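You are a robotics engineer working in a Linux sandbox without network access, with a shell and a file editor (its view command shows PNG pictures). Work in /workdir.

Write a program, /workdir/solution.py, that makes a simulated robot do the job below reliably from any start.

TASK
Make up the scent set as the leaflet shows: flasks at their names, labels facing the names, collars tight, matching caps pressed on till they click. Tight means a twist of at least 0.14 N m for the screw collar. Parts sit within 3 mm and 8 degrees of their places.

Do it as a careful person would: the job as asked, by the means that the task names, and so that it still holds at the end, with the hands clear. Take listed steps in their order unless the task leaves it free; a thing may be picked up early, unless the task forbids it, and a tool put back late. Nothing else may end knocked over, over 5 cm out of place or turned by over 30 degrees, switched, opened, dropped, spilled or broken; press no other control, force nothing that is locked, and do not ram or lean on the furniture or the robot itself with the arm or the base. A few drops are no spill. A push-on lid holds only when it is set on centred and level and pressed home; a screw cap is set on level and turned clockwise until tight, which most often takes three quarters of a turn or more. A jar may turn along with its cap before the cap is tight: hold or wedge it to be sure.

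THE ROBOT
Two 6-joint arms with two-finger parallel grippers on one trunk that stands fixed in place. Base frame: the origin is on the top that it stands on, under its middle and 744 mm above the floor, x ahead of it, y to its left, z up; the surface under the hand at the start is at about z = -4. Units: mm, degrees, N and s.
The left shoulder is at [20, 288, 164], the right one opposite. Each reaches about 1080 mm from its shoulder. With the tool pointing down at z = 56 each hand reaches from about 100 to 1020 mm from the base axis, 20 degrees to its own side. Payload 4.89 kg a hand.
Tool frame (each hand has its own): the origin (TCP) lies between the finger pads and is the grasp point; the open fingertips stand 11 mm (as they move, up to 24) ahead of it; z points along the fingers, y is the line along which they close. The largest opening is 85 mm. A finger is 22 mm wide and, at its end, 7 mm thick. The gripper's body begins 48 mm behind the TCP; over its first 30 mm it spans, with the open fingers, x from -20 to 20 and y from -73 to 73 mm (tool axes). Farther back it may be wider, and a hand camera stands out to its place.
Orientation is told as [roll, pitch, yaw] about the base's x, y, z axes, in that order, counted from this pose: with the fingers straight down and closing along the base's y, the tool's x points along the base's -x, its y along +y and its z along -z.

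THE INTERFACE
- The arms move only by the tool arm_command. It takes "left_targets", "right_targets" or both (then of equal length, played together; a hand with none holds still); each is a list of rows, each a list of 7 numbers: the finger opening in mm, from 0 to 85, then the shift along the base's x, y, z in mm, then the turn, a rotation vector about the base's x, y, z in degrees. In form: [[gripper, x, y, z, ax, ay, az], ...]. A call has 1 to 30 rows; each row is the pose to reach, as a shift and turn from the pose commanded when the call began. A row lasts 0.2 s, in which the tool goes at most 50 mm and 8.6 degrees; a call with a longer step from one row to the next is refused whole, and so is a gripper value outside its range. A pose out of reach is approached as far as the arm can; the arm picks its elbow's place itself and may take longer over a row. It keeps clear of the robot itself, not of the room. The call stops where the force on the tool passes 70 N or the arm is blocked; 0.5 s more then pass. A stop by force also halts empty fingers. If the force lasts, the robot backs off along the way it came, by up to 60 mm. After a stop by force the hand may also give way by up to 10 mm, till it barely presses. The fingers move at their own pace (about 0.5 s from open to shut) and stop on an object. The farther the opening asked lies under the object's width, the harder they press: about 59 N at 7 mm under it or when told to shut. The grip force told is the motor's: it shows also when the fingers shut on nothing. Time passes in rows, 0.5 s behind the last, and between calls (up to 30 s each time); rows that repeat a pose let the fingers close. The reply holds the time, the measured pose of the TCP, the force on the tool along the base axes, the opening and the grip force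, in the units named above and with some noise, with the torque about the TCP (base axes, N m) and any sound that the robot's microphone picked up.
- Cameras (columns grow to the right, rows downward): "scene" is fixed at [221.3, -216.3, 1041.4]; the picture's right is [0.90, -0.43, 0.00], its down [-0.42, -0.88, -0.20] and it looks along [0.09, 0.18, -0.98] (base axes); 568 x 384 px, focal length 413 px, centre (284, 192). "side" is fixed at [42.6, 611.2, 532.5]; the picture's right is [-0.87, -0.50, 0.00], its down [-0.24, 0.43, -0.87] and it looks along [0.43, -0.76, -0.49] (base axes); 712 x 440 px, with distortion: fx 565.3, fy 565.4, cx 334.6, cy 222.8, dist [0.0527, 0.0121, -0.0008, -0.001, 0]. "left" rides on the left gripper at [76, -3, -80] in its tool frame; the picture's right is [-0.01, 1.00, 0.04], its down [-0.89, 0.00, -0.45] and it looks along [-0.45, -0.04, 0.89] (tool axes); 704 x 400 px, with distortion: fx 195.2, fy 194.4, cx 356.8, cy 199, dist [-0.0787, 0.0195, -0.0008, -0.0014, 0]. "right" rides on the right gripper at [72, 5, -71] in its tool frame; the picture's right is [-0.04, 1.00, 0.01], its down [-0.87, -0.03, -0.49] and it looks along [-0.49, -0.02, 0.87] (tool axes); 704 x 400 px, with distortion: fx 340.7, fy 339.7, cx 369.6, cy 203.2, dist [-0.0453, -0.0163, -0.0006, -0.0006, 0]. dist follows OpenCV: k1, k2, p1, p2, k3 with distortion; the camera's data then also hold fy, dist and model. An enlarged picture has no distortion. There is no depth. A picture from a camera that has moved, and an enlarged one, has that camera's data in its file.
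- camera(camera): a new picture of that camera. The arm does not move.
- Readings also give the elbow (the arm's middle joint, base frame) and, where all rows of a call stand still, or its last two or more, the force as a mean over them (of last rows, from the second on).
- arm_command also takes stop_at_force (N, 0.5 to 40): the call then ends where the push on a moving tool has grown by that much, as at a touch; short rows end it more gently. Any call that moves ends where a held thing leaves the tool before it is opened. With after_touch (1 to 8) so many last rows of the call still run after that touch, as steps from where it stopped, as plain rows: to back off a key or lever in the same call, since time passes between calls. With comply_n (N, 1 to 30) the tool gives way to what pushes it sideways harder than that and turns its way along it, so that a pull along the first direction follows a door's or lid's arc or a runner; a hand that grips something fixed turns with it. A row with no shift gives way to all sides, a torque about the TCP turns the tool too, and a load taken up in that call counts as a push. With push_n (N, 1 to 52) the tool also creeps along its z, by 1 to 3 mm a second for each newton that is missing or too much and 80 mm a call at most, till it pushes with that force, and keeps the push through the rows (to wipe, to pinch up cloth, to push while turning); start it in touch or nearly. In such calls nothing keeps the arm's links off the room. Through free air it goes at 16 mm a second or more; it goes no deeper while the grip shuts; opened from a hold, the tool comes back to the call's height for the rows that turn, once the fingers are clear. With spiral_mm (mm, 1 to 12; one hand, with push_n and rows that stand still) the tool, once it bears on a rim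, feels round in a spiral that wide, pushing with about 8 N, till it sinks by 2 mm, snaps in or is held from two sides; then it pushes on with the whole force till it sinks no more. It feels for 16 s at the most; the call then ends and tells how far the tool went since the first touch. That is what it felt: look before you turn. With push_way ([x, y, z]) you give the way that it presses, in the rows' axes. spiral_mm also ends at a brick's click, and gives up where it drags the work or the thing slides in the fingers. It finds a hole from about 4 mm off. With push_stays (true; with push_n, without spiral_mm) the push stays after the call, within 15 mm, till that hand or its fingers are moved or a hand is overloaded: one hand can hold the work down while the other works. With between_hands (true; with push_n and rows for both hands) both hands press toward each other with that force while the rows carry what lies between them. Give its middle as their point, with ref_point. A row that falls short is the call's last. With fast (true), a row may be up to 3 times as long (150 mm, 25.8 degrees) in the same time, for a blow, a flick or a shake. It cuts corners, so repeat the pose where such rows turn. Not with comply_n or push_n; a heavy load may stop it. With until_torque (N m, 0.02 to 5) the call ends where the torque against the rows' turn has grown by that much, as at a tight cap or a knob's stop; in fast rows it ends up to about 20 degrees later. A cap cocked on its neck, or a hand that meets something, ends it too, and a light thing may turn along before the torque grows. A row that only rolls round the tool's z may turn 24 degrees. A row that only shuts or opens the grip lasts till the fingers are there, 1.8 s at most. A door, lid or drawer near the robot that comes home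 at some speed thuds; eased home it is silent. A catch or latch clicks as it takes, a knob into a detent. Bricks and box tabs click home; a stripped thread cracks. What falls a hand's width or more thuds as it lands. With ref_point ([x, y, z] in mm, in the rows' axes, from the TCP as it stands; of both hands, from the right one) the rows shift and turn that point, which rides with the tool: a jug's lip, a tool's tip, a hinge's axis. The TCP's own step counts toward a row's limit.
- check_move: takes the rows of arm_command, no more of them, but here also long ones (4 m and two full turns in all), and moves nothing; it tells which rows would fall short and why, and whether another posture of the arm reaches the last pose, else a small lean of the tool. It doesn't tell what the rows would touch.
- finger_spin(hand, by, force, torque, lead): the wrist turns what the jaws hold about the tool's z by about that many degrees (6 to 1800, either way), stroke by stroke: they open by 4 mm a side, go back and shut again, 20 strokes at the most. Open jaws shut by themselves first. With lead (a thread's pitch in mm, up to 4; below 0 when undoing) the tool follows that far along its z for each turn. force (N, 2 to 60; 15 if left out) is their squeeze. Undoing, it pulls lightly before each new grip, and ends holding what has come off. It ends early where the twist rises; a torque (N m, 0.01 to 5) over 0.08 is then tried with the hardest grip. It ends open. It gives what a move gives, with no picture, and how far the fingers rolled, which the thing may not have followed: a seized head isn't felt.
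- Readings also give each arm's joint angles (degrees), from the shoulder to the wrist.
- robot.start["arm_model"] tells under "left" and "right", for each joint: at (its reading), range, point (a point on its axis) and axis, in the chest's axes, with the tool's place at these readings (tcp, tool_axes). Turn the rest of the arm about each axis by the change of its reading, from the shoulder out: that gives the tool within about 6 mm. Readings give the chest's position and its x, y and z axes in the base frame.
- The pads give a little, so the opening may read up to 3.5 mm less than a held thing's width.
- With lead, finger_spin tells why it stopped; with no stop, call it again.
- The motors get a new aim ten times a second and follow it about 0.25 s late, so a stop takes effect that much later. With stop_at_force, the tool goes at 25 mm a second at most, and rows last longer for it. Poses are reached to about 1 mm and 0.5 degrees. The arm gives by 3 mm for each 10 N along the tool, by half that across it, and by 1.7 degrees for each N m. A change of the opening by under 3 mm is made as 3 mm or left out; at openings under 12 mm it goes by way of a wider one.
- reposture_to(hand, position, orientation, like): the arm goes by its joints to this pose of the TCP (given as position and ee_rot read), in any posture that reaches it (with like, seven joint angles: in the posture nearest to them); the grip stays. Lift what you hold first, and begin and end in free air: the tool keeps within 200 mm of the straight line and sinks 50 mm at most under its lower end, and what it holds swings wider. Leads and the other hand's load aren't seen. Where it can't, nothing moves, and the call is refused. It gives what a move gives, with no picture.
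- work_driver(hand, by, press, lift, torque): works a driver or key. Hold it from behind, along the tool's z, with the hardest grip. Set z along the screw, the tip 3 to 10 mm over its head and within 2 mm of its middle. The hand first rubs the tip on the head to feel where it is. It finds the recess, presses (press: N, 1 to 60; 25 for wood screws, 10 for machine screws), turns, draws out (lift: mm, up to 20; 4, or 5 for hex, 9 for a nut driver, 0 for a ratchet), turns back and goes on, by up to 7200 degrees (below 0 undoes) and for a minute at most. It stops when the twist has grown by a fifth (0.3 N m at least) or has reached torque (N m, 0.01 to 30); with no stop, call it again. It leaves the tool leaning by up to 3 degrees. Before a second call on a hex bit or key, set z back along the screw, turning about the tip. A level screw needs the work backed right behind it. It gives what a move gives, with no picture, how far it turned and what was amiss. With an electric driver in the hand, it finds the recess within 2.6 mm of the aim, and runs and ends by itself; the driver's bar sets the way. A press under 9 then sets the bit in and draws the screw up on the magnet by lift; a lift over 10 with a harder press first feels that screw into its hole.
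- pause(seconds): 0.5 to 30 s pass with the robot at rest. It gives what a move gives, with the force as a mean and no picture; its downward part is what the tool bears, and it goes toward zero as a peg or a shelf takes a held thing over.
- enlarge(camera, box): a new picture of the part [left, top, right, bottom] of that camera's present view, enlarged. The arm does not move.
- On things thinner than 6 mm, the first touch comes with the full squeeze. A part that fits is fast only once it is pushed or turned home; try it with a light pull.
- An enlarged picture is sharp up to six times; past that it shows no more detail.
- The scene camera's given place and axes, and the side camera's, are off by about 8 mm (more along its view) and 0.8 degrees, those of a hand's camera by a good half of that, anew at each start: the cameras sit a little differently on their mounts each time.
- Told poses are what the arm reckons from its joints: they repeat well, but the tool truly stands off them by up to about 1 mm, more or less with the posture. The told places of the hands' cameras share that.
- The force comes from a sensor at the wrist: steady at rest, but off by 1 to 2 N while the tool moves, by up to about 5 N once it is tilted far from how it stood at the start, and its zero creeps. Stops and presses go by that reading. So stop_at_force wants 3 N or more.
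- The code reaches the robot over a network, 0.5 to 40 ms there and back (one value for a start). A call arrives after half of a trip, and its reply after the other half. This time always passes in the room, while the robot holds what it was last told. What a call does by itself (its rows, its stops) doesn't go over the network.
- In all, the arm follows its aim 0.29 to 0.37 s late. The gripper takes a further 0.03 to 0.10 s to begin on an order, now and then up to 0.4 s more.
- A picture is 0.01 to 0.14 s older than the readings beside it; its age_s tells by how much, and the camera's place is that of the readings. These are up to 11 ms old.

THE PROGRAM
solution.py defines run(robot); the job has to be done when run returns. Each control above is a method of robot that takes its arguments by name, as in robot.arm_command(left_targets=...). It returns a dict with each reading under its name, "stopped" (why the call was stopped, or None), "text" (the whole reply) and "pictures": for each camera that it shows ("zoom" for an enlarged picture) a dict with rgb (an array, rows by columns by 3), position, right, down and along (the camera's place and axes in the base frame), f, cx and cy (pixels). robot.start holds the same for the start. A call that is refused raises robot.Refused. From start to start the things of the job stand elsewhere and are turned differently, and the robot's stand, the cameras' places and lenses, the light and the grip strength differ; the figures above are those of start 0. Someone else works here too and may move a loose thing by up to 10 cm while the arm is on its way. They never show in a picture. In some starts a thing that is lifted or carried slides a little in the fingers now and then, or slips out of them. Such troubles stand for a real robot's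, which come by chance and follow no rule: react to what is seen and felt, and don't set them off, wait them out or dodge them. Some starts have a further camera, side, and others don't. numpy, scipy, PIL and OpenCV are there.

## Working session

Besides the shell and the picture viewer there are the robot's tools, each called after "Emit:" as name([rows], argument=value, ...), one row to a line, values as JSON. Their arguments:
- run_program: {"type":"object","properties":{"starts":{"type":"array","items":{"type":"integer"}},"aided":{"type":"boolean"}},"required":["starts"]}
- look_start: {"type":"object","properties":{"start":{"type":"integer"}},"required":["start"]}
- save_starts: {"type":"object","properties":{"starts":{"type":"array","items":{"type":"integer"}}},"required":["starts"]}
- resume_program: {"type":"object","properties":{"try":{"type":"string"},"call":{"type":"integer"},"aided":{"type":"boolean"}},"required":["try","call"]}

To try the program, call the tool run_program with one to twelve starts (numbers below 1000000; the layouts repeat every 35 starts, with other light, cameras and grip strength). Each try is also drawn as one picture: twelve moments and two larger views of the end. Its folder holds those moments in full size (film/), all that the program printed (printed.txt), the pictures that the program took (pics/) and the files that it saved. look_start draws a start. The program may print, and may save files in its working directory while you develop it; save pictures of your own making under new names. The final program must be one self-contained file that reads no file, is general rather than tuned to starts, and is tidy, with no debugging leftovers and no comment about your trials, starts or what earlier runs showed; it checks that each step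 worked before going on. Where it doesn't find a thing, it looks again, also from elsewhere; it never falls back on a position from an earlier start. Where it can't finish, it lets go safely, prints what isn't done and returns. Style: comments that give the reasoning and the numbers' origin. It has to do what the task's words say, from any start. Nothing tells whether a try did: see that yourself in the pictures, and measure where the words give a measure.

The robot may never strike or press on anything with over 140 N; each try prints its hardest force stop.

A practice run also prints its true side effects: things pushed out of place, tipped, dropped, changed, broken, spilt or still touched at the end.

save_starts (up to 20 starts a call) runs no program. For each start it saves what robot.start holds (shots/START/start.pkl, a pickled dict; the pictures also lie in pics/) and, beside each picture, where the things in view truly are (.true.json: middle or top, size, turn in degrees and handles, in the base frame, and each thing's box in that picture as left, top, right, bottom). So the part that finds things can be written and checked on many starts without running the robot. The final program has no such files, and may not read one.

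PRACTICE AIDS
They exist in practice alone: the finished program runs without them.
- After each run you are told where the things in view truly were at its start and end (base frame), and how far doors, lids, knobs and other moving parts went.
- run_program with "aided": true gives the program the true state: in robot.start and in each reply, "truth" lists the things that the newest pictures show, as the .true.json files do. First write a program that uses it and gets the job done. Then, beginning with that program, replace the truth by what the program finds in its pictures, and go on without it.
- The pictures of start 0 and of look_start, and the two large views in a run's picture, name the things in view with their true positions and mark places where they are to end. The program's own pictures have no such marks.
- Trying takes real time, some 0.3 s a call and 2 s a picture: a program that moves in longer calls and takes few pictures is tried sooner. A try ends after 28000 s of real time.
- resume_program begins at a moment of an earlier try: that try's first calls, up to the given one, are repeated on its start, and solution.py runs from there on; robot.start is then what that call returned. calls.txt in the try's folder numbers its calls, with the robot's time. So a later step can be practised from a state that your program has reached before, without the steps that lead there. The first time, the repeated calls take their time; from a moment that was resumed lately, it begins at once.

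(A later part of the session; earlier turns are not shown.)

View /tmp/last.png

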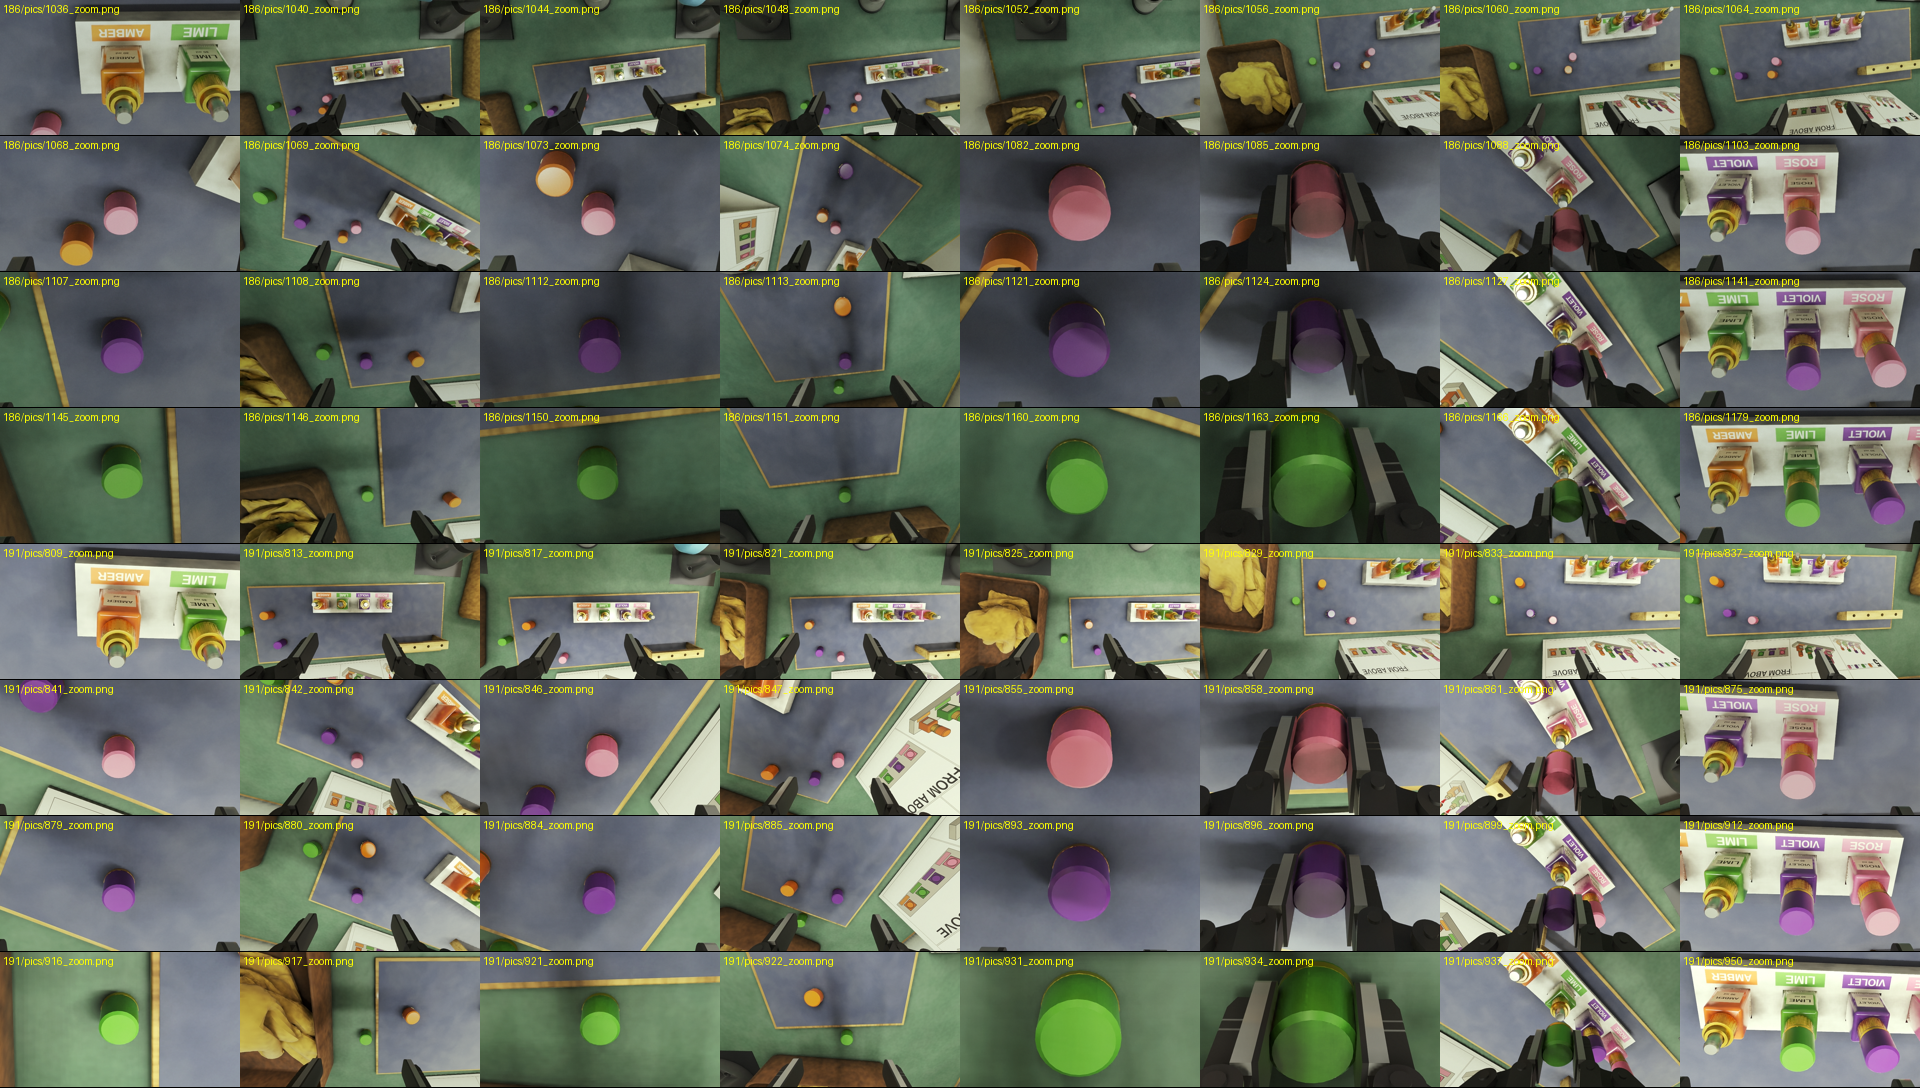

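View /tmp/c207.png

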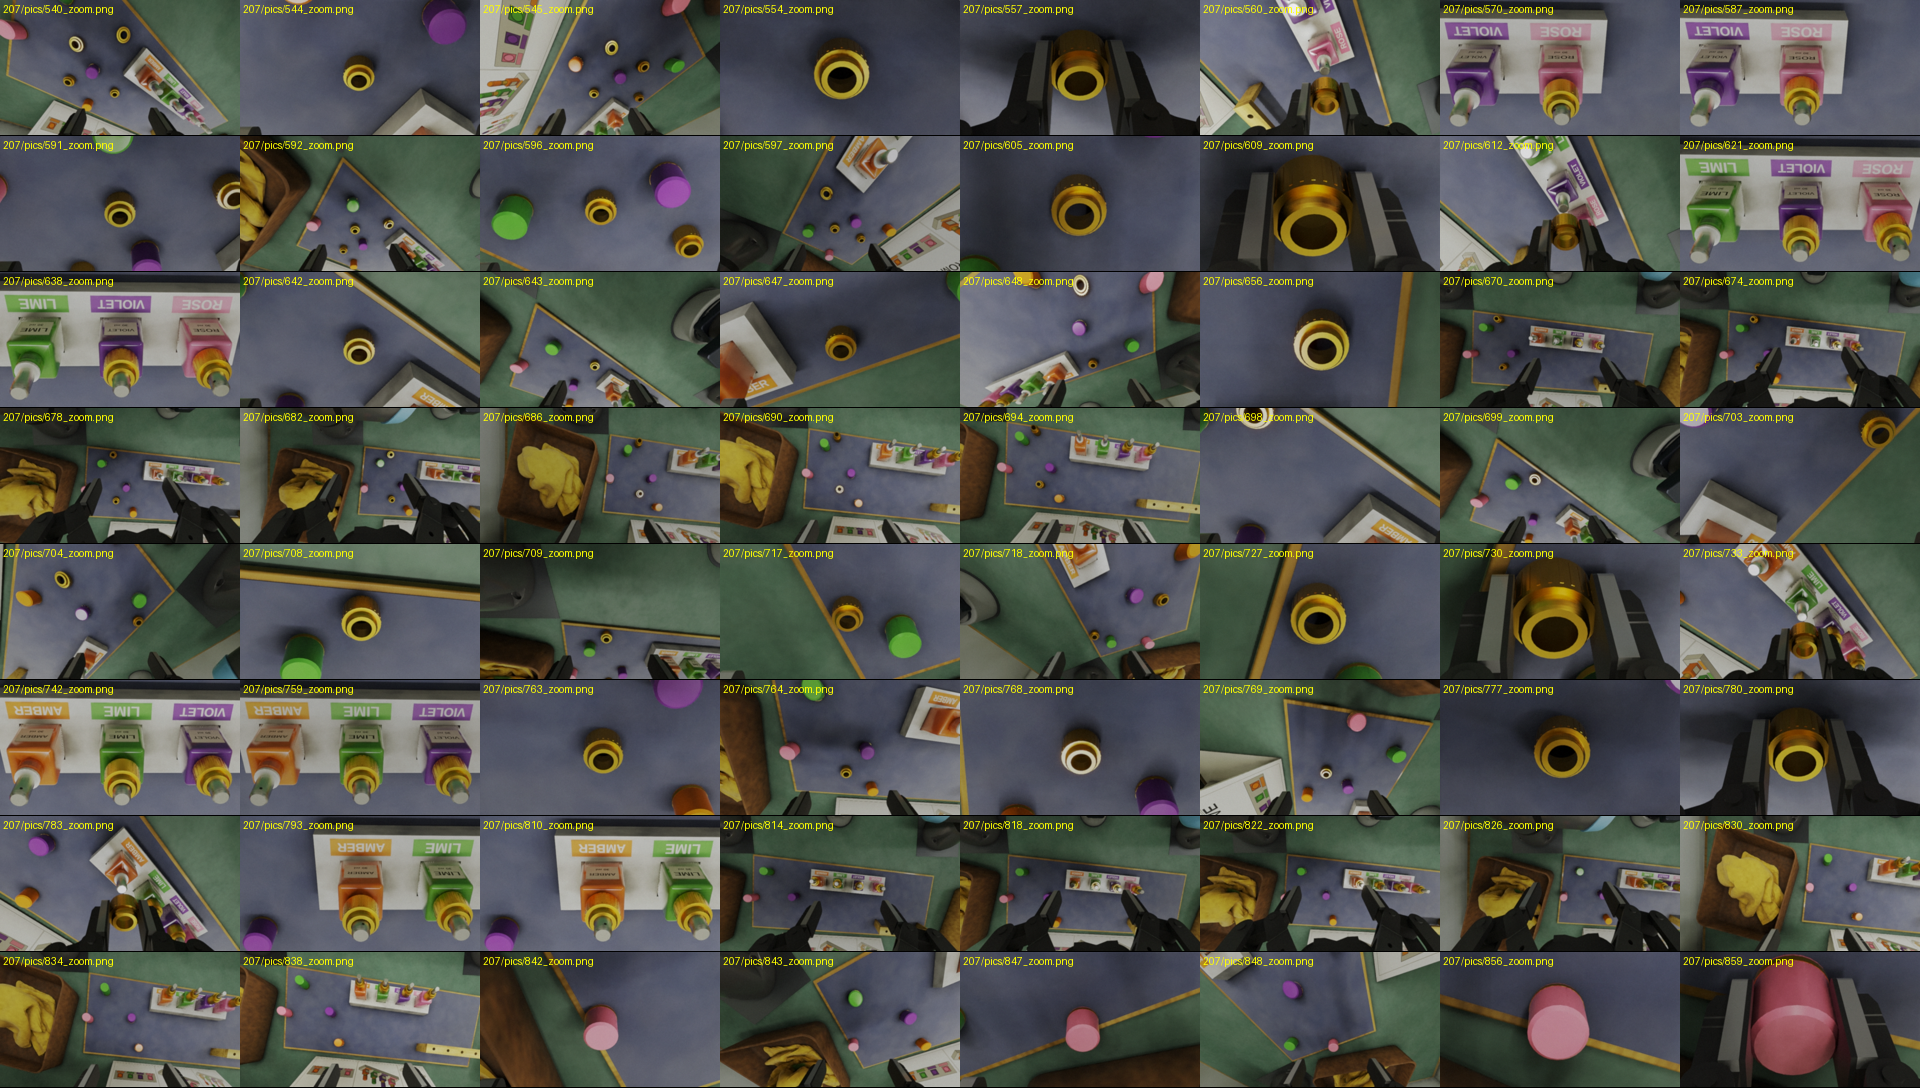

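```bash
cd /workdir && grep -H . runs/04[23]_start*/printed.txt | cut -c1-130; echo; cat runs/04[23]_start*/printed.txt | grep -c "left the tool"; cat runs/04[23]_start*/printed.txt | grep -c "don't hold"; cat runs/04[23]_start*/printed.txt | grep -c "not clicked"; cat runs/04[23]_start*/printed.txt | grep -ci "not done"; md5sum solution.py runs/043_start207/solution.py runs/042_start184/solution.py
```

```text
runs/042_start186/printed.txt:violet flask: the left arm stopped in row 5 (left hand): the held thing left the tool; the commanded
runs/042_start186/printed.txt:violet flask: the left hand finds no flask that it can get at
runs/042_start188/printed.txt:amber flask: the left arm stopped in row 6 (left hand): the held thing left the tool; the commanded 
runs/042_start188/printed.txt:amber flask: the left arm stopped in row 7 (left hand): the held thing left the tool; the commanded 
runs/042_start188/printed.txt:amber flask: the left arm stopped in row 6 (left hand): the held thing left the tool; the commanded 
runs/042_start189/printed.txt:lime cap: the cap has not clicked
runs/042_start190/printed.txt:rose collar: the fingers, 0 mm apart, don't hold the collar
runs/042_start193/printed.txt:rose collar: the fingers, 0 mm apart, don't hold the collar
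runs/042_start194/printed.txt:violet cap: the fingers, 0 mm apart, don't hold the cap
runs/042_start194/printed.txt:lime cap: the right arm stopped in row 16 (right hand): the held thing left the tool; the commanded 
runs/043_start195/printed.txt:amber cap: the cap has not clicked
runs/043_start196/printed.txt:violet collar: the fingers, 0 mm apart, don't hold the collar
runs/043_start197/printed.txt:amber flask: the left arm stopped in row 5 (left hand): the held thing left the tool; the commanded 
runs/043_start197/printed.txt:violet flask: the left arm stopped in row 4 (left hand): the held thing left the tool; the commanded
runs/043_start198/printed.txt:lime collar: the fingers, 0 mm apart, don't hold the collar
runs/043_start200/printed.txt:rose flask: the left arm stopped in row 8 (left hand): the held thing left the tool; the commanded p
runs/043_start200/printed.txt:rose collar: the fingers, 0 mm apart, don't hold the collar
runs/043_start203/printed.txt:rose collar: the fingers, 0 mm apart, don't hold the collar
runs/043_start204/printed.txt:rose cap: the right arm stopped in row 25 (right hand): the held thing left the tool; the commanded 
runs/043_start207/printed.txt:lime collar: the fingers, 0 mm apart, don't hold the collar

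9
8
2
0
c281dec20ebccb1bbb50af04ffd92343  solution.py
c281dec20ebccb1bbb50af04ffd92343  runs/043_start207/solution.py
c281dec20ebccb1bbb50af04ffd92343  runs/042_start184/solution.py
```

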